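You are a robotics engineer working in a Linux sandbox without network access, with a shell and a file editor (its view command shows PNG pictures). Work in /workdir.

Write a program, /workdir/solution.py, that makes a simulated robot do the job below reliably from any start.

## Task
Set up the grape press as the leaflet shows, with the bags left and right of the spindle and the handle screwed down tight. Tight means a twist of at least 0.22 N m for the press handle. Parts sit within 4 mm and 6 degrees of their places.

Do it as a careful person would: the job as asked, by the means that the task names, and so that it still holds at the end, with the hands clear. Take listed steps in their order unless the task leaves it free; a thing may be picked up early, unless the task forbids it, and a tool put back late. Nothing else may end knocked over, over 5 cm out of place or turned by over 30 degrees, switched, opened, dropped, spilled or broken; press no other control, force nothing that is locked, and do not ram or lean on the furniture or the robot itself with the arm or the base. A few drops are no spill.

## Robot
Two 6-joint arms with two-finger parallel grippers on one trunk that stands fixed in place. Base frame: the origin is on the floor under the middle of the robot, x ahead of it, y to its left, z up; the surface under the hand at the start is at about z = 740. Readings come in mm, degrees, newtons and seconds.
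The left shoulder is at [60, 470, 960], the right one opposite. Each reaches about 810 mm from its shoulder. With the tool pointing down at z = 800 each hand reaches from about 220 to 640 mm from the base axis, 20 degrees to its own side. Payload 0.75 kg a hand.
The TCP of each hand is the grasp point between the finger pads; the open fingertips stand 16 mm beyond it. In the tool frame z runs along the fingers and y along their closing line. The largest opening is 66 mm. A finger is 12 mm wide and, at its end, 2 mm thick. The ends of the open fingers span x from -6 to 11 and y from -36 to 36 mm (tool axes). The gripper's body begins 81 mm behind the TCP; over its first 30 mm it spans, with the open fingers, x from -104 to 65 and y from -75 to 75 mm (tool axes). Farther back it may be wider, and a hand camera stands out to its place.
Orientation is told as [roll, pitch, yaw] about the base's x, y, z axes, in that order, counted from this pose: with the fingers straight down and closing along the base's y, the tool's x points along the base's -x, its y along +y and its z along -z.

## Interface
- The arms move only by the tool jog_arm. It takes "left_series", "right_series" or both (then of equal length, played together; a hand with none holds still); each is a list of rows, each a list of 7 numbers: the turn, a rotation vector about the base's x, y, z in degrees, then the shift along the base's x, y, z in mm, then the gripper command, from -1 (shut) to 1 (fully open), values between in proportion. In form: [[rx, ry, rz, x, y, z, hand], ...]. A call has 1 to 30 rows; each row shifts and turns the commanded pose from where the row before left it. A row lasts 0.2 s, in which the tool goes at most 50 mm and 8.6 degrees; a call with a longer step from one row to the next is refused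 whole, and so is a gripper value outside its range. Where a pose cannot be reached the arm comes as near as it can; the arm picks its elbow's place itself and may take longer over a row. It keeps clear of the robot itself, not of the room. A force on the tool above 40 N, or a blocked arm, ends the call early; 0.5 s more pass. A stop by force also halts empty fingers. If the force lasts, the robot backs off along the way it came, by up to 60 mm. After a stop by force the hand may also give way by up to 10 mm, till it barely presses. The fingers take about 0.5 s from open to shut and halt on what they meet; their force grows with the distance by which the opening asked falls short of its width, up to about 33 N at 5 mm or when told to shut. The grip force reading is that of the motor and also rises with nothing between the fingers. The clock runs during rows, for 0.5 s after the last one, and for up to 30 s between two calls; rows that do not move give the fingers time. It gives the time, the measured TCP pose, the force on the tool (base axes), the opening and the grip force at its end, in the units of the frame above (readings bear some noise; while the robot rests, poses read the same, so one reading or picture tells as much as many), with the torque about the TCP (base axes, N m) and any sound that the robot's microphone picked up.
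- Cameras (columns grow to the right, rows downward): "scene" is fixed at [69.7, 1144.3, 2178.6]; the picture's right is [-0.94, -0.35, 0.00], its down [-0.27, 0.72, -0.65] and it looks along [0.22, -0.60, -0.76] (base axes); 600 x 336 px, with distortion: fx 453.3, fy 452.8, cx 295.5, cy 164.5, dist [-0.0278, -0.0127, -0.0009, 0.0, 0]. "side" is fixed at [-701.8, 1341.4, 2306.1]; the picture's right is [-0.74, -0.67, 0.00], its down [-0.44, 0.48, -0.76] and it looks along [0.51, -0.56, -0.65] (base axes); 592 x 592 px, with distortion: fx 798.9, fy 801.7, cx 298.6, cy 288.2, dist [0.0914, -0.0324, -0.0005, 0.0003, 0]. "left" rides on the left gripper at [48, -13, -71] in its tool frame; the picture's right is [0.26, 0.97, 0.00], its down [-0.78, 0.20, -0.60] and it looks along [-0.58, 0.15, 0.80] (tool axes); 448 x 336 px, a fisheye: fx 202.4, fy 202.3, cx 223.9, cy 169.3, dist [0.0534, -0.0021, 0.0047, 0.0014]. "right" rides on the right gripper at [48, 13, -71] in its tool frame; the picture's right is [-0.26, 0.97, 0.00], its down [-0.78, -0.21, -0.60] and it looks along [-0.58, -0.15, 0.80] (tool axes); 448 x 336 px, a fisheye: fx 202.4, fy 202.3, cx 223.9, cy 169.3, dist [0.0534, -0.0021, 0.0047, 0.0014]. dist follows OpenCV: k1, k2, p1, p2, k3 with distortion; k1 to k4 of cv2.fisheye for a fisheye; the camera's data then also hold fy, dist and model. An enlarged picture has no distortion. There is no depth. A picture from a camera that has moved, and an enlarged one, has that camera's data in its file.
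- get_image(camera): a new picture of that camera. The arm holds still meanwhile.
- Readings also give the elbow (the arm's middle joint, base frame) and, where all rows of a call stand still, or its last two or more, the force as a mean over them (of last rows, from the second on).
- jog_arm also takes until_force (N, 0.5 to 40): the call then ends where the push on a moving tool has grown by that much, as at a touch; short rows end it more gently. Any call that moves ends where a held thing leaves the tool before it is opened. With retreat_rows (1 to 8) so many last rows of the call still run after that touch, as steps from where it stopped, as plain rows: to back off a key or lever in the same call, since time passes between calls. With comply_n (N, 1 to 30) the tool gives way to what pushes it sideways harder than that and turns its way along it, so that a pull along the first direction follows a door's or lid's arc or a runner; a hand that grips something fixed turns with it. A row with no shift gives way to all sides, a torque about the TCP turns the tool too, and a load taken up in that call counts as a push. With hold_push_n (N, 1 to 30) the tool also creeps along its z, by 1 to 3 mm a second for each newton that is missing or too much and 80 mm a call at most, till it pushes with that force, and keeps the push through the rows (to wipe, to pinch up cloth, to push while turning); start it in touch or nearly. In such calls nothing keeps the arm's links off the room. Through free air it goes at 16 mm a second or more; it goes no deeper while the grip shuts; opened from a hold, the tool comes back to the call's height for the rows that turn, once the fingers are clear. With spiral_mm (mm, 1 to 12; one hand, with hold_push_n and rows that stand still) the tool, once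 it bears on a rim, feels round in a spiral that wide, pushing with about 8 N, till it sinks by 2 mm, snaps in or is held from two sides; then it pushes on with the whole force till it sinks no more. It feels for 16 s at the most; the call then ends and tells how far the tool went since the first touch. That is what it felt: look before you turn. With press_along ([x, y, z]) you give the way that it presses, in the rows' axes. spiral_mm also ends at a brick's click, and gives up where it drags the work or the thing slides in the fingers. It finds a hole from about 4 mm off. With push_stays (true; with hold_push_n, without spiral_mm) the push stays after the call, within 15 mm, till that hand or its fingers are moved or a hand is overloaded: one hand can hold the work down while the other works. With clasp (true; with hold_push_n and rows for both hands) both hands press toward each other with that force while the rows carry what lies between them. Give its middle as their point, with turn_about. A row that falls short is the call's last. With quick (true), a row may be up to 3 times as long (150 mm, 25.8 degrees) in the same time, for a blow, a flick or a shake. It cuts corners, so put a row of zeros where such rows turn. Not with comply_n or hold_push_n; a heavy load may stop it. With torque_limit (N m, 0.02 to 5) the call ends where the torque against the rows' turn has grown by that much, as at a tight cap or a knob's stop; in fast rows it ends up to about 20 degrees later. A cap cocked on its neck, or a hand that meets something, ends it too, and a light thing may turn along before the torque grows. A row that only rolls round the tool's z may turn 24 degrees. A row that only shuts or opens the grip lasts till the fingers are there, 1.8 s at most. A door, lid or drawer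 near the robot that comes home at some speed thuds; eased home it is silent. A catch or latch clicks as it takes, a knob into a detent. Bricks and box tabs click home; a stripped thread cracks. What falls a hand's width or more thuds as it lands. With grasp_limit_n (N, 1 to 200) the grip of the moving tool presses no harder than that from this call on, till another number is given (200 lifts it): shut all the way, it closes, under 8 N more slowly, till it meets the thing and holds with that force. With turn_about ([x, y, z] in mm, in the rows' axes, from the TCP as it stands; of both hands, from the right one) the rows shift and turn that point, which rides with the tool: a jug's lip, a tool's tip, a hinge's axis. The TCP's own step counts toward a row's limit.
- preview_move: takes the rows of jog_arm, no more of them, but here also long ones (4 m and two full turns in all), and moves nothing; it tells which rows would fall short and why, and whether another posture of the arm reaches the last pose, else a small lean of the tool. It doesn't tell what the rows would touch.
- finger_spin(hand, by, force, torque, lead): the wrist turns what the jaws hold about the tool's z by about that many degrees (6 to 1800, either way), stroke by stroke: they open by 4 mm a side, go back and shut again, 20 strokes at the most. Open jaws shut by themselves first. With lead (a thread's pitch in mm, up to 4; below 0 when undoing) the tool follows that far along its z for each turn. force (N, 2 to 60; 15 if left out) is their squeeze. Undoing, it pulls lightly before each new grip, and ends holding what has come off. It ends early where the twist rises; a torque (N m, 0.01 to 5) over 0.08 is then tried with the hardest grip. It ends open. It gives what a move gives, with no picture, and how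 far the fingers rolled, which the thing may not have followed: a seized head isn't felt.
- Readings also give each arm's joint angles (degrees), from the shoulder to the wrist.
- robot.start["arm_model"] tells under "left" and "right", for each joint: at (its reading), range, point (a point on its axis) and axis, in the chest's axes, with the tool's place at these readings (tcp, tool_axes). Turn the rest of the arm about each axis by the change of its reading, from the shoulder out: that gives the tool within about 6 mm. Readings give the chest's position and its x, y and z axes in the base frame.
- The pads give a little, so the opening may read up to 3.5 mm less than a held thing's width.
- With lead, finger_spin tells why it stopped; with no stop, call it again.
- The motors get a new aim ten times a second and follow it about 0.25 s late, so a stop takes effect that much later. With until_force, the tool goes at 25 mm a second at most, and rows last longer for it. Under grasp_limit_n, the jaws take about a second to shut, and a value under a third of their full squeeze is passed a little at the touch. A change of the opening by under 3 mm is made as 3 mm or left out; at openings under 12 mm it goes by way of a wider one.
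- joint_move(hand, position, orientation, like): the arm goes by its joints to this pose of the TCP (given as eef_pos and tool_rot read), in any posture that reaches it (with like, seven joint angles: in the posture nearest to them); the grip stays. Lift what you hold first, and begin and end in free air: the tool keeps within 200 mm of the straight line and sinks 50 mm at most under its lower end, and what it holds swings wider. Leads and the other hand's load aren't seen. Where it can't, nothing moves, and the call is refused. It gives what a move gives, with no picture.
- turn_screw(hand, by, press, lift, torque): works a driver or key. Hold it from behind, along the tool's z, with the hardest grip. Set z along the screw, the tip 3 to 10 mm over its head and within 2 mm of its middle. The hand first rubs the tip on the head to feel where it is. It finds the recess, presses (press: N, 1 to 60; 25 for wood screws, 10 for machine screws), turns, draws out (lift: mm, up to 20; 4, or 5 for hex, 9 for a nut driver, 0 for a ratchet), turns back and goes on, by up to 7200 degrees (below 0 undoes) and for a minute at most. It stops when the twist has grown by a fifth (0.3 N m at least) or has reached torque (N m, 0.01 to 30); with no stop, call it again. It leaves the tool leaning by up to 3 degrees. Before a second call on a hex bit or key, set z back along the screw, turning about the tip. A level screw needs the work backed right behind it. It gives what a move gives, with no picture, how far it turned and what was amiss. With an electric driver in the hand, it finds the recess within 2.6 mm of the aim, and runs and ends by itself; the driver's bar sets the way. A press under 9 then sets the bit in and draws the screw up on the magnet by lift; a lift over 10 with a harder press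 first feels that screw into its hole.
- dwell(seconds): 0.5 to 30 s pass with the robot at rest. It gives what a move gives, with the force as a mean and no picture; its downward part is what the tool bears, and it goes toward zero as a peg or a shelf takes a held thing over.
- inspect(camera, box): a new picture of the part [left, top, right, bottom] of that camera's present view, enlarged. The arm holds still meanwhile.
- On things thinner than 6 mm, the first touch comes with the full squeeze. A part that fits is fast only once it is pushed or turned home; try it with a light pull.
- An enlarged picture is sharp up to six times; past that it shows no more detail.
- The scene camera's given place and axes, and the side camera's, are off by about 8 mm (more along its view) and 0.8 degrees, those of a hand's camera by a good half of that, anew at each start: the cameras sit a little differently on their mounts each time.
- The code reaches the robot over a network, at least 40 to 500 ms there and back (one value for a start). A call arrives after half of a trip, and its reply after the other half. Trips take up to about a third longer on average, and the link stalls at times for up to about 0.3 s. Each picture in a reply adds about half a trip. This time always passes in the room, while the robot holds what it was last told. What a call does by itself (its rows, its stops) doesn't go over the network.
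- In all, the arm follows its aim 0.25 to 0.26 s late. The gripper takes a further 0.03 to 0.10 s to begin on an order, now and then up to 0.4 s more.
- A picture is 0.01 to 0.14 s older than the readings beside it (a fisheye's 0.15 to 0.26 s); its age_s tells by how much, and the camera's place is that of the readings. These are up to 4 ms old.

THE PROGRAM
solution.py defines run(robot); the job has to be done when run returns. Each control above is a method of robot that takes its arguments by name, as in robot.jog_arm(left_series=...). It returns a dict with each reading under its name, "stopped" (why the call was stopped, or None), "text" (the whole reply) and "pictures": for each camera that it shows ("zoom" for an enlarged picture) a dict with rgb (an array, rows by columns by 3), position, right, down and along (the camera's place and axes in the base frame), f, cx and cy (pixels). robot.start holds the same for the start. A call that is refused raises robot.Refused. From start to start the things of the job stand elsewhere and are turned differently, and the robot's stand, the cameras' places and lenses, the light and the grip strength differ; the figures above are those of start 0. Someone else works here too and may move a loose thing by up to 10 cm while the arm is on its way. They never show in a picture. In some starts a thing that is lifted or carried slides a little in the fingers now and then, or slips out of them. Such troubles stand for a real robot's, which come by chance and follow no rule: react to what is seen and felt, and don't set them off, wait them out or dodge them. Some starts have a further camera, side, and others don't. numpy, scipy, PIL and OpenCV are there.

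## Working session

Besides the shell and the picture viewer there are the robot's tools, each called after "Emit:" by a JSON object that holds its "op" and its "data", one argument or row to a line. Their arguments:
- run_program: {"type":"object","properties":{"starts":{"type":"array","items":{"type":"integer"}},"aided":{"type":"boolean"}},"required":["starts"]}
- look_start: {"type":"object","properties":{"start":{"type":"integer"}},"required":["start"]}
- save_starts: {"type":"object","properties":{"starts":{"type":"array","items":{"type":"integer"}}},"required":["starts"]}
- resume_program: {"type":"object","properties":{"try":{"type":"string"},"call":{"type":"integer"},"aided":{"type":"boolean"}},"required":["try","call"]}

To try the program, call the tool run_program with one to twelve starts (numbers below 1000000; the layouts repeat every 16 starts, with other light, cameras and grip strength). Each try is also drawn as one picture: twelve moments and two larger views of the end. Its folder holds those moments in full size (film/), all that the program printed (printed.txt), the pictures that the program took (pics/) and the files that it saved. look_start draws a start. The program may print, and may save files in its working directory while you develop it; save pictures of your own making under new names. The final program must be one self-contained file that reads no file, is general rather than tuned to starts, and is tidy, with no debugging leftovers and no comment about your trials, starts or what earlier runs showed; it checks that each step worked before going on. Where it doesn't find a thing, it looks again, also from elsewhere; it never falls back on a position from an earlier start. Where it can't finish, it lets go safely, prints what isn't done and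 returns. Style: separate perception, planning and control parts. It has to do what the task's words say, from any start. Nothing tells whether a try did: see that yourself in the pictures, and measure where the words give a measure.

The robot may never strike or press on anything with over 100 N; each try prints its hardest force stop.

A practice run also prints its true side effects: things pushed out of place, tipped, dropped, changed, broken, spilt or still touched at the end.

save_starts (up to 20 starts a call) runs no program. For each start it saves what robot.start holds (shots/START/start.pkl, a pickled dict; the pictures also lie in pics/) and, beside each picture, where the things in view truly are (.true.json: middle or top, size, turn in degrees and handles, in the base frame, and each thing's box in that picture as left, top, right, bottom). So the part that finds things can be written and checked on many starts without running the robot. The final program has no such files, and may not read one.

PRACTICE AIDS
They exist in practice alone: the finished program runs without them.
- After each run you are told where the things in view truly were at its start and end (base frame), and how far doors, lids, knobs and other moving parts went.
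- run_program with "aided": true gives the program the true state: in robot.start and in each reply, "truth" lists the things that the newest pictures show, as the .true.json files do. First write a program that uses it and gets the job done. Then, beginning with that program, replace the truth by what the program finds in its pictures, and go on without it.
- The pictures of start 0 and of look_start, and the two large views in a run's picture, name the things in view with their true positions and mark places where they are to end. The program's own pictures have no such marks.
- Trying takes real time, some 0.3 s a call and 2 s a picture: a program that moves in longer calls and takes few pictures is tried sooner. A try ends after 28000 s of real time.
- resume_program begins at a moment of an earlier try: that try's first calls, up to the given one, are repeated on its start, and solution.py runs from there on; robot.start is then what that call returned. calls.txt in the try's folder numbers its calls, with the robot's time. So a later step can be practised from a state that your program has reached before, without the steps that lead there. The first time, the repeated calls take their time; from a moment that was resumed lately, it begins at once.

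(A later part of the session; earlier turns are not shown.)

```bash
cd /workdir; cat src/45_detection.py; sed -n 1,400p src/40_perception.py
```

```text
def find_base(view):
    """Rough place of the base's middle: the big red disc. None if the view shows none."""
    rgb = view.smooth + 6
    red = (rgb[..., 0] > 1.8 * rgb[..., 1]) & (rgb[..., 0] > 1.6 * rgb[..., 2]) & (rgb[..., 2] > 0.62 * rgb[..., 1])
    x, y = np.mgrid[250:800:4, -450:450:4]
    places = np.dstack([x, y, np.full(x.shape, TABLE_Z + 50)])
    radius = 4 * np.hypot(*np.mgrid[-32:33, -32:33])
    template = (radius < 104) - 0.5 * ((radius >= 112) & (radius < 128))
    match = cv2.filter2D(sample(red.astype(np.float32), view.project(places)), -1, template / (radius < 104).sum(),
                         borderType=cv2.BORDER_CONSTANT)
    return places.reshape(-1, 3)[match.argmax()] if match.max() > 0.4 else None


class Look:
    """A part's tint (see View.tints), how much that varies, and two heights between which it is a prism.

    Where a glossy part mirrors the light, its tint goes over to a paler one.
    """

    def __init__(self, tint, spread, levels, gleam=None):
        self.tint, self.spread, self.levels = np.float32(tint), np.float32(spread), levels
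        self.gloss = (np.float32(gleam or tint) - self.tint) / self.spread

    def likeness(self, view):
        offset = (view.tints - self.tint) / self.spread
        offset -= np.clip(offset @ self.gloss / max(self.gloss @ self.gloss, 1e-6), 0, 1)[..., None] * self.gloss
        return np.clip(2 - np.linalg.norm(offset, axis=-1), 0, 1)


LOOKS = {FULL_RACK: Look((0.22, -0.40, -0.4), (0.14, 0.22, 1.2), (4, 20)),
         STAVE: Look((0.30, -0.50, -0.5), (0.11, 0.18, 1.2), (35, 105)),
         BAG: Look((0.34, 0.27, -0.7), (0.18, 0.16, 1.2), (10, 62)),
         LYING_BAG: Look((0.34, 0.27, -0.7), (0.18, 0.16, 1.2), (15, 30)),
         HOOP: Look((0.0, 0.0, -1.1), (0.12, 0.12, 0.42), (17, 21)),
         BOARD: Look((0.24, -0.38, 0.0), (0.10, 0.13, 1.0), (3, 11)),
         SPACER: Look((0.30, -0.23, -0.5), (0.10, 0.11, 1.0), (4, 21)),
         WASHER: Look((0.16, -0.70, 0.0), (0.10, 0.14, 0.6), (3, 8), gleam=(-0.04, -0.32, 0.35)),
         HANDLE: Look((0.68, -0.05, -0.7), (0.28, 0.15, 1.2), (16, 20))}
PLAN_CELL = 3.0


def plan_of(look, views, cells):
    """For each cell of the table, how much the column over it has this look; 0.3 where none sees it."""
    total, weight = np.full(cells.shape[:2], 0.003), np.full(cells.shape[:2], 0.01)
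    for view in views:
        pixels = [view.project(cells + level * UP) for level in look.levels]
        seen = np.min([sample(view.clear, p) * view.frames(p) for p in pixels], 0) > 0.9
        likeness = look.likeness(view)
        total += seen * np.min([sample(likeness, p) for p in pixels], 0)
        weight += seen
    return (total / weight).astype(np.float32)


def footprint_template(kind, pose):
    """Weights that reward a plan for filling the part's footprint and for leaving its surround empty."""
    half = int((kind.radius + 18) / PLAN_CELL)
    mask = np.zeros((2 * half + 1,) * 2, np.uint8)
    for solid in kind.solids:
        corners = apply(pose, solid.corners)[:, 1::-1] / PLAN_CELL + half
        cv2.fillConvexPoly(mask, cv2.convexHull(np.round(16 * corners).astype(np.int32)), 1, shift=4)
    surround = cv2.dilate(mask, cv2.getStructuringElement(cv2.MORPH_ELLIPSE, (9, 9))) - mask
    return (mask / mask.sum() - 0.7 * (surround / surround.sum())).astype(np.float32)


def blobs(kind, views, low, high, count):
    """Scores and rough poses of up to count patches of the table, within a rectangle, that look like a part."""
    x, y = np.mgrid[low[0]:high[0]:PLAN_CELL, low[1]:high[1]:PLAN_CELL]
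    cells = np.dstack([x, y, np.full(x.shape, TABLE_Z)])
    plan = plan_of(LOOKS[kind], views, cells)
    turns = turn(2, np.arange(0, 360 / kind.symmetry, 15 if kind.round else 7.5))
    scores = np.array([cv2.filter2D(plan, -1, footprint_template(kind, pose), borderType=cv2.BORDER_CONSTANT)
                       for pose in turns])
    found = []
    while len(found) < count and scores.max() > 0.3:
        which, i, j = np.unravel_index(scores.argmax(), scores.shape)
        found.append((scores.max(), shift(*cells[i, j]) @ turns[which]))
        scores[:, np.hypot(x - x[i, j], y - y[i, j]) < max(45, 0.9 * kind.radius)] = 0
    return found


def spot(kind, views, low, high, count=1):
    """Up to count parts of a kind that stand on the table within a rectangle, as fits, best first."""
    found = [(score, fit_pose(kind, pose, views, [0.01, 0.01, 6, 4, 4, 0.01]))
             for score, pose in blobs(kind, views, low, high, count + 2)]
    for score, fit in found: fit.score = score  # DEV
    found.sort(key=lambda pair: -pair[0] - pair[1].share)
    return [fit for _, fit in found if fit.share > 0.3][:count]


def lying_bags(views, low, high):
    """Fits of a bag that has toppled within a rectangle."""
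    fits = [fit_pose(BAG, pose @ lie, views, [2, 2, 10, 6, 6, 1.5], pose @ shift(*LYING_BAG.middle))
            for _, pose in blobs(LYING_BAG, views, low, high, 2) for lie in BAG_LIES]
    return [fit for fit in fits if fit.share > 0.5]


def stave_signs(view, rack):
    """An image that is 1 where it shows a deeper orange than the rack's, -1 where not, and 0 on known things."""
    orange = view.tints[..., 0] - view.tints[..., 1]
    pixels = view.project(apply(rack, RACK.points[RACK.points[:, 2] > RACK_TOP - 1]))
    seen = view.frames(pixels) & (sample(view.clear, pixels) > 0.9)
    level = np.median(sample(orange, pixels)[seen]) if seen.sum() > 20 else 0.4
    return (view.clear * np.clip((orange - level - 0.14) / 0.06, -1, 1)).astype(np.float32)


def fallen_staves(views, rack, low, high, count=10):
    """Rough poses of a stave that stands, leans or lies within a rectangle: those that cover the most orange."""
    rng, signs = np.random.default_rng(0), [stave_signs(view, rack) for view in views]
    points = np.array([[0, y, z] for y in (-17, 0, 17) for z in np.linspace(-53, 53, 7)])
    corners, sides = STAVE.corners - STAVE.middle, np.ptp(STAVE.corners, axis=0)

    def merit(middles):
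        total, lowest = 0, apply(middles, corners)[..., 2].min(1) - TABLE_Z
        for view, sign in zip(views, signs):
            pixels = view.project(apply(middles, points))
            facing = np.einsum("nk,nkj->nj", unit(view.eye - middles[:, :3, 3]), middles[:, :3, :3])
            total += np.abs(facing) @ (sides.prod() / sides) * (sample(sign, pixels) * view.frames(pixels)).mean(1)
        return total - 200 * np.abs(lowest - np.clip(lowest, 0, RACK_TOP))

    def best_of_scattered(size=5000):
        tilts = rng.uniform(0, 90, size) * (rng.integers(0, 2, size) == [[0], [1]])
        middles = turn(2, rng.uniform(0, 360, size)) @ turn(0, tilts[0]) @ turn(1, tilts[1])
        middles[:, 2, 3] = TABLE_Z + rng.choice([0, RACK_FLOOR, RACK_TOP], size) - apply(middles, corners)[..., 2].min(1)
        middles[:, :2, 3] = rng.uniform(low, high, (size, 2))
        return middles[np.argsort(-merit(middles))[:5]]

    middles = np.vstack([best_of_scattered() for _ in range(min(30, int(np.prod(high - low) / 12000)))])
    for scatter in np.geomspace(12, 1.5, 14):
        broods = middles[:, None] @ np.array([screw(rng.normal(size=6) * size) for size in np.linspace(0, scatter, 80)])
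        middles = broods[np.arange(len(broods)), merit(broods.reshape(-1, 4, 4)).reshape(len(broods), -1).argmax(1)]
    poses = middles[np.argsort(-merit(middles))[:2 * count:2]] @ shift(*-STAVE.middle)
    return [pose if pose[2, 2] > 0 else pose @ STAVE_FLIP for pose in poses]


def relocate(thing, guesses, views, others, low, high):
    """The best fit of a part that has gone astray, at one of the guesses or within a rectangle; or None."""
    def behind(things):
        return [view.behind([solid for other in things for solid in other.solids()]) for view in views]

    def taken(pose):
        return any(np.linalg.norm(other.middle() - apply(pose, kind.middle)) < 15 for other in others if other.kind is kind)

    kind, seen = thing.kind, behind(others)
    fits = [best_fit(kind, pose, seen, [0.4, 0.4, 3, 3, 3, 1], widenings=[1]) for pose in guesses]
    fits = [fit for fit in fits if fit.share > 0.65 and fit.count > 25]
    if kind is STAVE:
        rack = next(other for other in others if other.kind is RACK)
        poses = [pose @ shift(z=26) @ turn(0, tilt) @ shift(z=-22) for pose in guesses for tilt in (-38, -22, 0, 22, 38)]
        poses += fallen_staves(behind([other for other in others if other is not rack]), rack.pose, low, high)
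        fits += [fit for fit in (fit_pose(kind, pose, seen, [4] * 6) for pose in poses) if fit.share > 0.6 and fit.count > 150]
    fits = [fit for fit in fits if not taken(fit.pose)]
    fits = fits or spot(kind, seen, low, high) + (lying_bags(seen, low, high) if kind is BAG else [])
    return max(fits, key=lambda fit: fit.share * fit.count ** 0.3, default=None)


class Sighting:
    """The base as one hand's camera saw it at known joint readings."""

    def __init__(self, hand, readings, view, fit):
        self.hand, self.readings = hand, readings
        self.seen = inverse(view.pose) @ fit.pose @ shift(z=SOCKET_TOP)
        self.doubt = np.hypot(fit.doubt, [0.07] * 3 + [0.4] * 3)


def calibrate(models, base, sightings):
    """The arm models and the base's pose that explain the sightings best."""
    def unpack(x):
        fitted = {hand: ArmModel(hand, models[hand].nominal_mount, x[18 * i:18 * i + 18] * ArmModel.SPREAD)
                  for i, hand in enumerate(HANDS)}
        return fitted, shift(x[36], x[37], TABLE_Z) @ turn(2, x[38])

    def residuals(x):
        fitted, pose = unpack(x)
        rows = []
        for hand, model in fitted.items():
            own = [sighting for sighting in sightings if sighting.hand == hand]
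            if own:
                cameras = model.camera(model.true_joints(np.array([sighting.readings for sighting in own])))
                miss = inverse(pose @ shift(z=SOCKET_TOP)) @ cameras @ np.array([sighting.seen for sighting in own])
                rows.append(np.c_[rotation_vector(miss), miss[:, :3, 3]] / [sighting.doubt for sighting in own])
        return np.r_[np.vstack(rows).ravel(), x[:36], x[38] / 3]

    x = np.r_[np.concatenate([models[hand].errors / ArmModel.SPREAD for hand in HANDS]), base[:2, 3], heading(base[:, 0])]
    x = robust_fit(residuals, x, 6 * len(sightings), scale=30, iterations=2)
    x = robust_fit(residuals, x, 6 * len(sightings), scale=3, iterations=2)
    return unpack(x)


# ======================================================================================
# Perception
# ======================================================================================

class View:
    """A picture, the pose of the camera that took it, and the solids known to be in its way."""

    def __init__(self, picture, pose, screens=()):
        self.picture, self.rgb, self.pose, self.screens = picture, picture["rgb"], pose, list(screens)
        self.focal = np.array([picture["f"], picture.get("fy", picture["f"])])
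        self.centre = np.array([picture["cx"], picture["cy"]])
        self.fisheye = np.array(picture["dist"][:4]) if picture.get("model") == "fisheye" else None
        self.size = np.array(self.rgb.shape[1::-1])
        self.doubt = None  # how far the camera may be from its pose along each axis, where that matters

    @property
    def eye(self):
        return self.pose[:3, 3]

    def behind(self, screens):
        """The same view with more things known to be in its way."""
        return View(self.picture, self.pose, self.screens + screens)

    def bend(self, angle):
        return angle * np.polyval(np.append(self.fisheye[::-1], 1), angle ** 2)

    def project(self, points):
        local = (points - self.eye) @ self.pose[:3, :3]
        if self.fisheye is None:
            scale = 1 / np.maximum(local[..., 2], 1e-3)
        else:
            radius = np.hypot(local[..., 0], local[..., 1]) + 1e-9
            scale = self.bend(np.minimum(np.arctan2(radius, local[..., 2]), 1.6)) / radius
        return local[..., :2] * scale[..., None] * self.focal + self.centre

    def rays(self, pixels):
        flat = (np.asarray(pixels, float) - self.centre) / self.focal
        radius = np.linalg.norm(flat, axis=-1, keepdims=True) + 1e-9
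        table = np.linspace(0, 1.5, 300)
        angle = np.arctan(radius) if self.fisheye is None else np.interp(radius, self.bend(table), table)
        return np.concatenate([flat / radius * np.sin(angle), np.cos(angle)], -1) @ self.pose[:3, :3].T

    def on_level(self, pixels, z):
        rays = self.rays(pixels)
        return self.eye + rays * (z - self.eye[2]) / np.minimum(rays[..., 2:], -1e-3)

    def frames(self, pixels, border=3):
        inside = ((pixels >= border) & (pixels <= self.size - 1 - border)).all(-1)
        return inside if self.fisheye is None else inside & (np.linalg.norm(pixels - self.centre, axis=-1) < 235)

    def smooth(self):
        return cv2.GaussianBlur(self.rgb.astype(np.float32), (0, 0), 0.8)

    def clear(self):
        """Mask of the pixels whose line of sight reaches the table."""
        pixels = np.dstack(np.meshgrid(*(np.arange(1.5, size, 4) for size in self.size)))
        behind = hidden(self.eye, self.on_level(pixels, TABLE_Z).reshape(-1, 3), self.screens, 2.0)
        mask = self.frames(pixels, 0) & ~behind.reshape(pixels.shape[:2])
        return cv2.resize(mask.astype(np.float32), tuple(map(int, self.size)))

    def tints(self):
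        """Logarithms of red over green, blue over green, and green, each against the table's."""
        pixels = np.dstack(np.meshgrid(*(np.arange(0, size, 4) for size in self.size)))
        x, y, _ = np.moveaxis(self.on_level(pixels, TABLE_Z), -1, 0)
        table = (self.clear[::4, ::4] > 0.9) & (x > 320) & (x < 700) & (np.abs(y) < 550)
        colours = self.smooth[::4, ::4][table] if table.sum() > 50 else self.smooth.reshape(-1, 3)
        red, green, blue = np.moveaxis(np.log((self.smooth + 4) / (np.median(colours, 0) + 4)), -1, 0)
        return np.dstack([red - green, blue - green, green])

    def edge_maps(self):
        """Edge strength and direction (as a vector of doubled angle), ever more blurred."""
        gx, gy = (contrast(cv2.Sobel(self.smooth, -1, *order) / 4, self.smooth) for order in ((1, 0), (0, 1)))
        field = np.dstack([(gx * gx - gy * gy).sum(2), 2 * (gx * gy).sum(2)])
        energy = (gx * gx + gy * gy).sum(2)
        floor = 0.04 ** 2 + 4 * np.median(energy) + 0.7 * cv2.GaussianBlur(energy, (0, 0), 1.5)
        field /= (energy + floor)[..., None]
        return {blur: cv2.GaussianBlur(field, (0, 0), blur) for blur in (1, 2, 4, 8)}


def contrast(change, colour):
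    """A colour change relative to the brightness, with changes of hue counted double."""
    tone = unit(colour + 10)
    lighter = np.sum(change * tone, -1, keepdims=True) * tone
    return (2 * change - lighter) / (np.linalg.norm(colour, axis=-1, keepdims=True) + 40)


def sample(image, pixels):
    grid = pixels.reshape(len(pixels), -1, 2).astype(np.float32)
    values = cv2.remap(image, grid, None, cv2.INTER_LINEAR, borderMode=cv2.BORDER_REPLICATE)
    return values.reshape(pixels.shape[:-1] + image.shape[2:])


def hidden(eye, points, screens, grow):
    result = np.zeros(len(points), bool)
    for solid, pose in screens:
        back = inverse(pose)
        result |= solid.blocks(apply(back, eye), apply(back, points), grow)
    return result


def facing_edges(kind, pose, eye):
    """The edges of a part that show from the eye if nothing else is in the way."""
    edges = placed_edges(kind.edges, pose)
    front = np.einsum("nfk,nk->nf", edges[:, 6:12].reshape(-1, 2, 3), eye - edges[:, :3]) > 0
    edges = edges[(front[:, 0] != front[:, 1]) | (front.all(1) & (edges[:, 12] > 0))]
    return edges[~hidden(eye, edges[:, :3], [(solid, pose) for solid in kind.shell], -0.3)]


NUDGE = 0.01  # of the prior spread, for derivatives


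class Trace:
    """A part's visible edges in one view, and how they move there with each of the nudges."""

    def __init__(self, view, kind, pose, nudges, most=500):
        edges = facing_edges(kind, pose, view.eye)
        edges = edges[view.frames(view.project(edges[:, :3]))]
        edges = edges[~hidden(view.eye, edges[:, :3], view.screens, 2.0)]
        edges = edges[::max(1, len(edges) // most)]
        self.view, self.points = view, edges[:, :3]
        self.pixels = view.project(self.points)
        self.tangents = unit(view.project(self.points + 0.1 * edges[:, 3:6]) - self.pixels)
        self.normals = self.tangents[:, ::-1] * [-1, 1]
        self.motion = (view.project(apply(nudges, self.points)) - self.pixels) / NUDGE
        self.across = np.einsum("knc,nc->nk", self.motion, self.normals)
        self.slack = max(1.0, kind.roughness * view.focal[0] / np.linalg.norm(apply(pose, kind.middle) - view.eye))  # pixels

    def support(self, guesses, blur, stride):
        """How well the picture's edges agree with each guess."""
        pixels = self.pixels[::stride] + np.tensordot(guesses, self.motion[:, ::stride], 1)
        nx, ny = self.normals[::stride].T
        field = sample(self.view.edge_maps[blur], pixels)
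        return field[..., 0] @ (nx * nx - ny * ny) + field[..., 1] @ (2 * nx * ny)

    def nearest_edges(self, reach):
        """For each point the offset across it to the best edge nearby, and that edge's strength."""
        steps = np.arange(-reach - 1, reach + 1.1, 0.5)
        grid = (self.pixels[:, None, None] + self.normals[:, None, None] * steps[:, None, None]
                + self.tangents[:, None, None] * np.arange(-3, 3.1, 1.5)[:, None])
        colours = sample(self.view.smooth, grid).mean(2)
        strength = np.linalg.norm(contrast(colours[:, 2:] - colours[:, :-2], colours.mean(1, keepdims=True)), axis=-1)
        before, peak, after = strength[:, :-2], strength[:, 1:-1], strength[:, 2:]
        steps = steps[2:-2]
        merit = np.where((peak >= before) & (peak >= after), np.sqrt(peak) / (1 + (steps / reach) ** 2), 0)
        best = np.arange(len(merit)), merit.argmax(1)
        fine = 0.25 * (before[best] - after[best]) / np.minimum(before[best] - 2 * peak[best] + after[best], -1e-9)
        return steps[best[1]] + np.clip(fine, -0.5, 0.5), peak[best] * (merit[best] > 0)


class Fit:
    """A measured pose, the share and number of edge points found where it puts them, and its doubt."""

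    def __init__(self, pose, share=0.0, count=0, doubt=np.full(6, np.inf)):
        self.pose, self.share, self.count, self.doubt = pose, share, count, doubt


def search_pose(traces, rng, swarm=1200):
    """The best-supported guess, in units of the spread, by a swarm that closes in on it."""
    across = np.vstack([trace.across for trace in traces])
    stiffness, size = across.T @ across / len(across), across.shape[1]
    stride = max(1, len(across) // 200)
    guesses = rng.normal(size=(swarm, size)) * rng.choice([0.5, 1.2], (swarm, 1))
    blurs = [blur for blur in (8, 4, 4, 2, 2, 1, 1) if blur <= max(2, np.sqrt(np.trace(stiffness)) / 2)]
    for blur in blurs:
        support = sum(trace.support(guesses, blur, stride) for trace in traces)
        merit = support / max(support.max(), 1e-6) - 0.012 * (guesses ** 2).sum(1)
        elite = guesses[np.argsort(-merit)[:swarm // 20]]
        scatter = np.linalg.cholesky(np.linalg.inv(4 * np.eye(size) + 3 * stiffness / blur ** 2))
        guesses = np.vstack([elite, np.repeat(elite, 19, 0) + rng.normal(size=(19 * len(elite), size)) @ scatter.T])
    return guesses[0]


def fit_pose(kind, pose, views, spread, frame=None, seed=0):
    """Match a part's edges to the views. Spread: the prior turns and shifts in the frame's axes."""
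    frame = pose @ shift(*kind.middle) if frame is None else frame
    spread, doubted = np.array(spread, float), [view for view in views if view.doubt is not None]
    x = np.zeros(6 + 3 * len(doubted))

    def seen_from(view, x):
        """The part's pose as one view has it: each doubted view has a shift of its own."""
        moved = frame @ screw(x[:6] * spread) @ inverse(frame) @ pose
        return shift(*x[6:].reshape(-1, 3)[doubted.index(view)] * view.doubt) @ moved if view in doubted else moved

    def trace_in(view):
        now = seen_from(view, x)
        return Trace(view, kind, now, np.array([seen_from(view, x + step) for step in NUDGE * np.eye(len(x))]) @ inverse(now))

    for reach in (None, 3, 2, 1.5):
        traces = [trace for trace in map(trace_in, views) if len(trace.points) >= 12]
        if not traces:
            return Fit(pose)
        if reach is None:
            x = search_pose(traces, np.random.default_rng(seed))
            continue
        offsets, strengths = map(np.concatenate, zip(*(trace.nearest_edges(reach * trace.slack) for trace in traces)))
        slack = np.concatenate([np.full(len(trace.points), trace.slack) for trace in traces])
        offsets, across = offsets / slack, np.vstack([trace.across for trace in traces]) / slack[:, None]
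        trust, step = strengths ** 2 / (strengths ** 2 + 0.025 ** 2), np.zeros(len(x))
        for _ in range(4):
            weights = trust / (1 + ((offsets - across @ step) / (reach / 3)) ** 2) / 1.5 ** 2
            information = across.T @ (across * weights[:, None]) + np.eye(len(x))
            step = np.linalg.solve(information, across.T @ (weights * offsets) - x)
        x = x + step
    good = (np.abs(offsets - across @ step) < 1.0) & (strengths > 0.015)
    return Fit(rigid(seen_from(None, x)), good.mean(), good.sum(), np.sqrt(np.diag(np.linalg.inv(information)))[:6] * spread)


def best_fit(kind, pose, views, spread, frame=None, widenings=(1, 2, 4)):
    """Fit with ever wider priors until most of the edges are found."""
    fits = []
    for seed, widening in enumerate(widenings):
        fits.append(fit_pose(kind, pose, views, widening * np.array(spread), frame, seed))
        if fits[-1].share > 0.78:
            break
    return max(fits, key=lambda fit: fit.share - 0.03 * fits.index(fit))
```

```bash
cd /workdir; cat src/75_handling.py src/80_task.py
```

```text
def raised(arm, pose, height=0.0):
    return solve_joints(arm.hand, shift(z=height) @ pose, JOINT_LOW[2])


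def reachable_height(arm, pose, low, high):
    """The greatest height over a tool pose, between two, that is well within reach."""
    heights = np.linspace(low, high, 20)
    within = arm.model.room(solve_joints(arm.hand, np.array([shift(z=height) @ pose for height in heights]))) > 1
    return heights[within].max(initial=low)


def clearing_height(points, things, margin):
    """How far the points have to rise to pass over the things with a margin."""
    return max(0.0, Relief(things).depth(points, margin) + margin)


SETTLED = [0.7, 1.2, 0.7, 1, 1, 1]  # how far a load may have moved in the hand since it was last measured


class Handler:
    """Picks parts up and sets them down."""

    def __init__(self, cell):
        self.cell = cell

    def close_up(self, arm, thing, spread):
        """Measure a part with the camera of the hand that is over it. Returns the correction."""
        view = arm.picture(apply(thing.pose, thing.kind.corners), border=0.2)
        view.screens = self.cell.screens(but=[thing])
        spread = np.maximum(spread, 2.0 if thing.fallen() else 0.0)
        fit = best_fit(thing.kind, thing.pose, [view], spread, shift(*thing.middle()), widenings=(1, 2))
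        log('close', thing.kind.name, fit, thing.pose)  # DEV
        if fit.share < (0.35 if thing.in_place else 0.5):
            raise Trouble(f"the {thing.kind.name} is not where it was")
        correction, thing.pose = np.linalg.norm(fit.pose[:3, 3] - thing.pose[:3, 3]), fit.pose
        return correction

    def grip(self, thing, option):
        """Shut a hand on a part where it lies. Returns the arm and the part's pose in its tool frame."""
        cell, arm, grasp = self.cell, self.cell.arms[option.hand], option.grasp
        twist, opening = inverse(thing.pose) @ option.part_pose, min(grasp.width + option.gap, MAX_OPENING)

        def tool(height):
            return shift(z=height) @ thing.pose @ twist @ grasp.pose

        hover = clearing_height(apply(tool(0), GRIPPER[arm.hand].swept(*sorted([opening, arm.opening]))), cell.things, 12)
        cell.travel(arm, raised(arm, tool(hover + 15)), [raised(arm, tool(0))])
        arm.open_to(opening)
        self.close_up(arm, thing, [0.4, 0.4, 3, 4, 4, 1.5])
        arm.settle(tool(hover - 6), PAD, 2.0)
        if self.close_up(arm, thing, [0.4, 0.4, 2, 2, 2, 1]) > 2:
            arm.settle(tool(hover - 6), PAD, 2.0)
        over = clearing_height(apply(tool(0), GRIPPER[arm.hand].points(opening)), [thing], 10) - 5
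        if hover - over > 12:
            for level in np.linspace(hover - 6, over, int((hover - over) / 30) + 2)[1:]:
                arm.settle(tool(level), PAD, 1.5)
        arm.settle(tool(6), PAD, 1.2)
        arm.settle(tool(0), PAD, 1.2, 1.5, tries=3)
        print('   at grasp', arm.miss(tool(0), PAD).round(1))  # DEV
        arm.open_to(0)
        print('   shut', arm.opening, 'for', round(grasp.width, 1), arm.miss(tool(0), PAD).round(1))  # DEV
        askew = angle_between(twist[:3, 2], UP) > 1
        if not grasp.width - 7 < arm.opening < grasp.width + (9 if askew else 4):
            arm.open_to(opening)
            raise Trouble(f"the fingers did not shut on the {thing.kind.name}")
        held = inverse(arm.pose()) @ thing.pose @ twist
        held[1, 3] = inverse(grasp.pose)[1, 3]
        return arm, held

    def take_hold(self, thing, option):
        thing.lost = True
        arm, held = self.grip(thing, option)
        self.cell.things.remove(thing)
        self.cell.vacated.append(thing)
        arm.load, arm.held_width = Thing(thing.kind, held), arm.opening
        return arm

    def pick(self, thing, option):
        self.take_hold(thing, option).rise(30)

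    def slide(self, thing, option, target):
        """Move a standing part without taking it up."""
        arm = self.take_hold(thing, option)
        self.touch_down(arm, target, 1.0)
        self.let_go(arm, None, target, stands=True)

    def stand_up(self, bag, way):
        """Roll a lying bag onto one of its ends; it has to be looked for afterwards."""
        cell, arm, bag.lost = self.cell, self.cell.arms[way.hand], True
        cell.travel(arm, raised(arm, way.tool(bag.pose, 0, 50)), [raised(arm, way.tool(bag.pose, way.LAST, 0))])
        arm.open_to(MAX_OPENING)
        for off in (40, 25):
            self.close_up(arm, bag, [0.4, 0.4, 3, 4, 4, 1.5])
            arm.settle(way.tool(bag.pose, 0, off), PAD, 2.0)
        arm.open_to(way.OPENING)
        arm.settle(way.tool(bag.pose, 0, 7), PAD, 1.2, 2.0)
        arm.trace(way.path(bag.pose))
        bag.pose = upright(way.tipped(bag.pose, 90), TABLE_Z)
        arm.rise(70)

    def post_watcher(self, arm, poses):
        """Put the other hand's camera where it sees how the load, at the last of these poses, swivels in the fingers."""
        cell, watcher, kind = self.cell, self.cell.arms[OTHER[arm.hand]], arm.load.kind
        postures = [raised(arm, pose @ inverse(arm.load.pose)) for pose in poses]
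        middle = apply(poses[-1], kind.middle)
        looks = look_postures(watcher.model, middle, [210, 280, 350], range(15, 60, 10))
        looks = np.vstack([watcher.joints(), looks[np.random.default_rng(0).permutation(len(looks))[:600]]])
        free = cell.space(watcher, postures[0]).free(looks, 30)
        for posture in [arm.joints(), *postures[1:]]:
            free &= cell.space(watcher, posture).apart(looks) > 30
        looks = looks[free][:60]
        own, closing = arm.model.camera(postures[-1])[:3, 3], tool_pose(arm.hand, postures[-1])[:3, 1]
        screens = cell.screens(but=cell.arms.values()) + arm_solids(arm.hand, postures[-1], arm.opening)
        points = apply(poses[-1], kind.points)
        merits = []
        for joints in looks:
            view = watcher.blank_view(joints)
            fingers = GRIPPER[watcher.hand].solids(tool_pose(watcher.hand, joints), watcher.opening)
            seen = view.frames(view.project(points), 25) & ~hidden(view.eye, points, screens + fingers, 0)
            sight = view.eye - middle
            across = np.sin(np.radians(angle_between(sight, own - middle))) * abs(unit(sight) @ closing)
            merits.append(np.sqrt(seen.mean()) * (0.15 + across) * 400 / (250 + np.linalg.norm(sight))
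                          + 0.08 * np.allclose(joints, watcher.joints()))
        for joints in looks[np.argsort(merits)[:-4:-1]]:
            if np.allclose(joints, watcher.joints()) or cell.go(watcher, joints):
                return watcher
        return None

    def anchored_view(self, arm, points, but=()):
        """An enlarged picture whose camera pose is corrected by what that camera sees of the base."""
        cell = self.cell
        whole = arm.picture(apply(cell.base, BASE.corners), border=0.02)
        view = arm.picture(points, wait=False)
        whole.screens = view.screens = cell.screens(but=cell.loose(BASE))
        fit = fit_pose(BASE, cell.base, [whole, view], [0.15, 0.15, 0.15, 1.2, 1.2, 1.2], shift(*points.mean(0)))
        log('anchor', arm.hand, fit, cell.base)  # DEV
        view.doubt = np.full(3, 1.2)
        if fit.share > 0.5 and fit.count > 25:
            view.pose, view.doubt = cell.base @ inverse(fit.pose) @ view.pose, np.hypot(1.5 * fit.doubt[3:], 0.25)
        view.screens = cell.screens(but=[*but, *(arm.load for arm in cell.arms.values())])
        return view

    def measure_load(self, arm, watcher, near, spread):
        """Find how the part lies in the hand, in pictures that also show the pose it is near."""
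        kind = arm.load.kind
        points = np.vstack([apply(pose, kind.corners) for pose in (arm.load_pose(), near)])
        views = [self.anchored_view(eye, points) for eye in (arm, watcher) if eye]
        fit = best_fit(kind, arm.load_pose(), views, spread, arm.pose() @ shift(*PAD))
        log('held', kind.name, fit, arm.load_pose())  # DEV
        if fit.share < 0.4:
            fit = best_fit(kind, arm.load_pose(), views, [8, 14, 5, 6, 4, 6], arm.pose() @ shift(*PAD), (1, 1, 2))
        if fit.share < 0.4:
            raise Trouble(f"the {kind.name} is not seen in the hand")
        slide = inverse(arm.load_pose()) @ fit.pose
        arm.load.pose = inverse(arm.pose()) @ fit.pose
        if angle_between(slide[:3, 2], UP) > 8 or np.linalg.norm(apply(slide, kind.middle) - kind.middle) > 11:
            raise Trouble(f"the {kind.name} has slid in the fingers")

    def peck(self, arm, mouth, deep):
        """Press the load lightly toward a pose at a mouth. Tells whether it sank that deep."""
        sunk = -1.0
        trail = [(arm.load_pose()[:3, 3] - mouth[:3, 3]).round(1)]  # DEV
        for push in (0, 3, 6, 6, 6):
            arm.glide(shift(z=-max(sunk + 2, 1)) @ mouth @ inverse(arm.load.pose), arm.load.pose[:3, 3], push=push)
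            before, sunk = sunk, mouth[2, 3] - arm.load_pose()[2, 3]
            trail.append((arm.load_pose()[:3, 3] - mouth[:3, 3]).round(1))  # DEV
            if sunk > deep or (push == 6 and sunk < max(1.5, before + 0.4)):
                break
        print('   peck', 'IN ' if sunk > deep else 'out', *trail)  # DEV
        return sunk > deep

    def enter(self, arm, watcher, place, target, deep):
        """Peck at a mouth until the load has sunk into it. Returns the target, moved to where it went in."""
        search, mouth = MouthSearch(), shift(z=place.mouth) @ target
        for attempt in range(24):
            if attempt % 3 == 0:
                self.measure_load(arm, watcher, shift(z=-10) @ mouth, SETTLED)
            aim = shift(*search.best_spot()) @ mouth
            arm.hold_load_at(shift(z=3.5) @ aim, 0.7, 2.0, tries=3)
            entered = self.peck(arm, aim, deep)
            landing = arm.load_pose()[:2, 3] - mouth[:2, 3]
            if entered:
                return shift(*landing) @ target
            search.missed_at(landing)
            arm.glide(shift(z=4.5) @ aim @ inverse(arm.load.pose), arm.load.pose[:3, 3])
        raise Trouble(f"the {place.kind.name} does not go in")

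    def lower(self, arm, target, height, tolerance):
        """Take the load straight down to a height over a pose, in short steps."""
        start = arm.load_pose()[2, 3] - target[2, 3]
        for level in np.linspace(start, height, int(max(start - height, 0) / 22) + 2)[1:]:
            arm.hold_load_at(shift(z=level) @ target, tolerance, 4.0, tries=2)
            print('   down', round(level), (arm.load_pose()[:3, 3] - target[:3, 3]).round(1))  # DEV

    def approach(self, arm, place, target):
        """Take the load to just over a place's mouth. Returns the hand that watches."""
        cell, entry = self.cell, place.detour @ target
        tool = entry @ inverse(arm.load.pose)
        points = np.vstack([apply(entry, place.kind.points), apply(tool, GRIPPER[arm.hand].points(arm.opening))])
        hover = max(clearing_height(points, cell.things, 10), place.mouth + 10)
        way = [target, shift(z=hover + 15) @ entry, shift(z=place.mouth + 10) @ target]
        watcher = self.post_watcher(arm, way) if place.mouth else None
        cell.travel(arm, raised(arm, tool, hover + 15), [raised(arm, tool)])
        self.measure_load(arm, watcher, shift(z=hover - 20) @ entry, [2, 4, 2, 3, 2, 3])
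        arm.hold_load_at(shift(z=reachable_height(arm, entry @ inverse(arm.load.pose), place.mouth + 10, hover)) @ entry, 1.5)
        self.lower(arm, entry, place.mouth + 7, 1.5)
        return watcher

    def insert(self, arm, watcher, place, target, drop):
        """Put the load into a socket or onto the spindle, and take it down until it may be let go."""
        guided = self.enter(arm, watcher, place, target, min(4.5, place.mouth - drop - 2))
        try:
            if place.play:
                self.lower(arm, target, drop + 1, 1.0)
            else:
                self.lower(arm, guided, drop + 1, 3.0)
        except Blocked:
            if arm.load_pose()[2, 3] - target[2, 3] > place.kind.most_drop + 1:
                raise

    def touch_down(self, arm, target, height):
        """Hold the load just over a floor; it may meet the floor a little early."""
        try:
            arm.hold_load_at(shift(z=height) @ target, 0.9, 1.6, tries=8)
        except Blocked:
            if np.linalg.norm(arm.load_pose()[:3, 3] - target[:3, 3]) > height + 5:
                raise

    def stand(self, arm, watcher, place, target, drop):
        """Take the load down to a place that does not guide it."""
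        if place.mouth:
            self.measure_load(arm, watcher, shift(z=place.mouth) @ target, SETTLED)
            arm.hold_load_at(shift(z=place.mouth + 7) @ target, 1.2)
            self.lower(arm, target, drop + 7, 1.2)
            self.measure_load(arm, watcher, target, SETTLED)
        self.touch_down(arm, target, drop + 2)

    def set_down(self, arm, place, option):
        """Take the load to a place and leave it there."""
        target = option.part_pose
        watcher = self.approach(arm, place, target)
        (self.insert if place.snug else self.stand)(arm, watcher, place, target, option.drop)
        self.let_go(arm, watcher if place.snug else None, target, stands=not place.snug)

    def let_go(self, arm, watcher, target, stands):
        print('   let go at', (arm.load_pose()[:3, 3] - target[:3, 3]).round(1))  # DEV
        thing = Thing(arm.load.kind, target)
        arm.load, thing.lost = None, True
        self.cell.things.append(thing)
        self.release(arm, thing)
        self.check(thing, filter(None, (arm, watcher)), [0.7, 0.7, 1.5, 1.5, 1.5, 1.5], stands)

    def release(self, arm, thing):
        """Open the hand and draw it up until the fingers are above the part."""
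        arm.open_to(arm.opening + 2 + thing.kind.release_gap)
        height = clearing_height(apply(arm.pose(), GRIPPER[arm.hand].points(arm.opening)), [thing], 10)
        arm.glide(shift(z=height) @ arm.pose(), pace=5)

    def check(self, thing, eyes, spread, stands=False):
        """Measure, against the base, where a part has come to lie. One that stands should do so on its floor."""
        views = [self.anchored_view(eye, apply(thing.pose, thing.kind.corners), but=[thing]) for eye in eyes]
        fit = best_fit(thing.kind, thing.pose, views, spread)
        if stands:
            level = best_fit(thing.kind, thing.pose, views, [0.05, 0.05, 3, 2.5, 2.5, 0.1], widenings=(1, 1, 2))
            fit = level if level.share > fit.share - 0.15 else fit
        log('placed', thing.kind.name, fit, thing.pose)  # DEV
        if fit.share < 0.4:
            raise Trouble(f"the {thing.kind.name} is not where it was put")
        thing.found_at(fit.pose)
def log(what, name, fit, prior):  # DEV
    print('  ', what, name, 'share %.2f n %d' % (fit.share, fit.count), 'd', (fit.pose[:3, 3] - prior[:3, 3]).round(1), rotation_vector(fit.pose @ inverse(prior)).round(1), 'err', None if getattr(fit, 'truth', None) is None else fit.truth.round(1), 'doubt', fit.doubt.round(1))  # DEV


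# ======================================================================================
# The task
# ======================================================================================

SLIDE_FROM = 2.6  # a bag that stands farther than this from its place is shifted
MOST_CARRIES, MOST_SLIDES = 11, 3  # for one place


class Assembly:
    """Sets the press up, step by step."""

    def __init__(self, cell):
        self.cell, self.handler = cell, Handler(cell)
        self.done = []  # the things in their places, in the leaflet's order
        self.carries = self.failures = 0  # with the present part
        self.option = None  # the hold that is being tried

    def places_left(self):
        return leaflet_places(self.cell.base)[len(self.done):]

    def rests(self):
        """Where the present part may be put down to be taken anew: a stave in a free socket or in the rack."""
        cell, (place, *later) = self.cell, self.places_left()
        if place.kind is not STAVE:
            return table_rests(place.kind, cell.base, cell.things)
        rests = [rest for rest in later if rest.kind is STAVE]
        rests += [Place(STAVE, upright(stave.pose, TABLE_Z + RACK_FLOOR), RACK_TOP - RACK_FLOOR) for stave in cell.vacated
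                  if stave.kind is STAVE and not stave.fallen() and abs(stave.pose[2, 3] - TABLE_Z - RACK_FLOOR) < 3]
        return [rest for rest in rests if all(rest.miss(stave.pose)[0] > 15 for stave in cell.loose(STAVE))]

    def find_lost(self, place):
        """Look for parts that have gone astray: where they were last, where they were taken up, and in the place."""
        cell = self.cell
        for thing in cell.loose(place.kind):
            if thing.lost:
                taken_at = [before.pose for before in cell.vacated[-1:] if before.kind is thing.kind]
                near = [pose for pose in [*taken_at, *place.poses] if np.hypot(*(pose - thing.pose)[:2, 3]) < 40]
                arm = cell.find_again(thing, [thing.pose, *near])
                if arm and place.miss(thing.pose)[0] < 12:
                    self.handler.check(thing, [arm], [0.7, 0.7, 2, 2, 2, 1.5])

    def tow(self, kind):
        """Drag a part that is too hemmed in to be taken up into the open."""
        cell = self.cell
        for thing in cell.loose(kind):
            plan = thing.pose[2, 3] < TABLE_Z + 1 and plan_tow(cell.models, cell.base, cell.things, thing)
            if plan:
                self.option, target = plan
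                print('tow call', cell.arms['left'].robot.n, self.option.hand, 'w', self.option.grasp.width, 'cost %.1f' % self.option.cost, (target - thing.pose)[:2, 3].round())  # DEV
                return self.handler.slide(thing, self.option, target)
        raise GiveUp(f"no hand can bring the {kind.name} to its place")

    def stand_up(self, bag):
        self.option, way = None, plan_righting(self.cell.models, self.cell.things, bag)
        if way is None:
            raise GiveUp("no hand can stand the toppled bag up")
        print('righting call', self.cell.arms['left'].robot.n, way.hand, 'tilt', way.tilt, 'roll', way.roll, 'cost %.1f' % way.cost, 'back' if bag.pose[2, 0] < 0 else 'flat', bag.middle().round(), round(heading(way.edge(bag.pose)[:, 0])))  # DEV
        self.handler.stand_up(bag, way)

    def carry(self, place):
        """Bring a part to the place, or to a rest on the way there."""
        cell = self.cell
        self.carries += 1
        if self.carries > MOST_CARRIES:
            raise GiveUp(f"the {place.kind.name} does not come to sit well")
        toppled = [bag for bag in cell.loose(place.kind) if bag.kind is BAG and bag.fallen()]
        candidates = [thing for thing in cell.loose(place.kind) if thing not in toppled]
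        carry = plan_carry(cell.models, cell.things, candidates, place, self.rests)
        if carry is None:
            return self.stand_up(toppled[0]) if toppled else self.tow(place.kind)
        print(place.kind.name, 'call', cell.arms['left'].robot.n, carry.pick.hand, 'tilt', round(angle_between(carry.pick.grasp.pose[:3, 2], -UP)), 'w', round(carry.pick.grasp.width), 'drop', round(carry.drop_off.drop), 'cost %.1f' % carry.cost, carry.place is place)  # DEV
        self.option = carry.pick
        self.handler.pick(carry.thing, carry.pick)
        self.option = carry.drop_off
        self.handler.set_down(cell.arms[carry.pick.hand], carry.place, carry.drop_off)

    def carry_on(self, arm, place):
        """Set down what a hand still holds after trouble: in the place, or on a rest to take it anew."""
        cell = self.cell
        plan = self.failures % 4 < 3 and plan_drop_off(arm, cell.things, [place])
        plan = plan or plan_drop_off(arm, cell.things, self.rests()) or plan_drop_off(arm, cell.things, [place])
        if not plan:
            raise GiveUp(f"there is nowhere to put the {place.kind.name}")
        self.option = plan[1]
        self.handler.set_down(arm, *plan)

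    def slide(self, bag, place, anyhow):
        """Shift a bag that stands near its place; by its very top only if it has to be. Tells whether a hand got at it.

        One that stands too close to the other bag is first pushed outward by the closing fingers.
        """
        situation, options = Situation(self.cell.models, BAG, self.cell.others(bag)), []
        for outward in (0, 1.5, 3):
            pose = bag.pose @ shift(x=outward)
            options += [option for gap in (11, 14, 18) for option in situation.picks(pose, gap=gap) if option]
            firm = [option for option in options if apply(option.grasp.pose, PAD)[2] < BAG.height - 7]
            if firm:
                break
        self.option = cheapest(options if anyhow and not firm else firm)
        if self.option:
            print('slide call', self.cell.arms['left'].robot.n, self.option.hand, 'tilt', round(angle_between(self.option.grasp.pose[:3, 2], -UP)), 'pad', apply(self.option.grasp.pose, PAD).round(), 'gap', self.option.gap, 'out', (inverse(bag.pose) @ self.option.part_pose)[0, 3].round(1), 'cost %.1f' % self.option.cost)  # DEV
            self.handler.slide(bag, self.option, place.pose)
        return bool(self.option)

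    def install(self):
        """Work on the next place until a part is seen to sit in it."""
        cell = self.cell
        if self.failures % 4 == 2:
            cell.check_base()
        place, slides = self.places_left()[0], 0
        for arm in cell.arms.values():
            if arm.load:
                self.carry_on(arm, place)
        while True:
            self.find_lost(place)
            thing = min(cell.loose(place.kind), key=lambda thing: place.miss(thing.pose)[0])
            distance, angle = place.miss(thing.pose)
            if distance < 12: print('   miss', round(distance, 1), round(angle, 1))  # DEV
            sits = distance < 3.3 and angle < 4.5
            if place.kind is BAG and distance < 12 and angle < 15 and (distance > SLIDE_FROM or angle > 3.5):
                slides += 1
                if slides <= MOST_SLIDES and self.slide(thing, place, anyhow=not sits):
                    continue
                sits = distance < 4 and angle < 6
            if sits:
                print(f"The {place.kind.name} sits {distance:.1f} mm and {angle:.1f} degrees from its place.")
                thing.in_place = True
                return thing
            self.carry(place)

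    def try_to_install(self):
        """Count the failures, and from the second on shun the postures at which they happened."""
        try:
            return self.install()
        except Trouble:
            self.failures += 1
            if self.failures > 1 and self.option:
                self.cell.models[self.option.hand].awkward.append(solve_joints(self.option.hand, self.option.tool()))
            raise

    def screw_down(self):
        seat = leaflet_places(self.cell.base)[-2].pose[2, 3] + WASHER.height
        twist = Winder(self.handler, self.done[-1], seat).tighten()
        print(f"The handle is tight: it took a twist of {twist:.2f} N m.")

    def build(self):
        while self.places_left():
            print('==', len(self.done))  # DEV
            self.done.append(self.cell.persist(self.try_to_install, attempts=12))
            self.carries, self.failures, self.option = 0, 0, None
            for model in self.cell.models.values():
                model.awkward.clear()
            CHECKPOINT(f'done{len(self.done) - 1}', self)  # DEV
        self.cell.persist(self.screw_down, attempts=6)

    def withdraw(self):
        """Put down whatever a hand still holds, and take both arms out of the way."""
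        cell = self.cell
        for arm in sorted(cell.arms.values(), key=lambda arm: not arm.load):
            plan = arm.load and plan_drop_off(arm, cell.things, table_rests(arm.load.kind, cell.base, cell.things))
            if plan:
                self.handler.set_down(arm, *plan)
            cell.park(arm)


def run(robot):
    cell = Workcell(robot)
    assembly = Assembly(cell)
    ending = [assembly.withdraw]
    try:
        for step in (cell.wake, cell.calibrate_arms, cell.survey):
            cell.persist(step)
        CHECKPOINT('survey', assembly)  # DEV
        assembly.build()
        print("The press is set up.")
    except GiveUp as reason:
        left = [place.kind.name for place in leaflet_places(np.eye(4))[len(assembly.done):]]
        print(f"Not done: {reason}. Still to do: {', '.join(left + ['tightening the handle'])}.")
        ending.insert(0, cell.recover)
    try:
        for step in ending:
            cell.persist(step, attempts=5)
    except GiveUp as reason:
        print(f"The arms are not put away: {reason}.")
```

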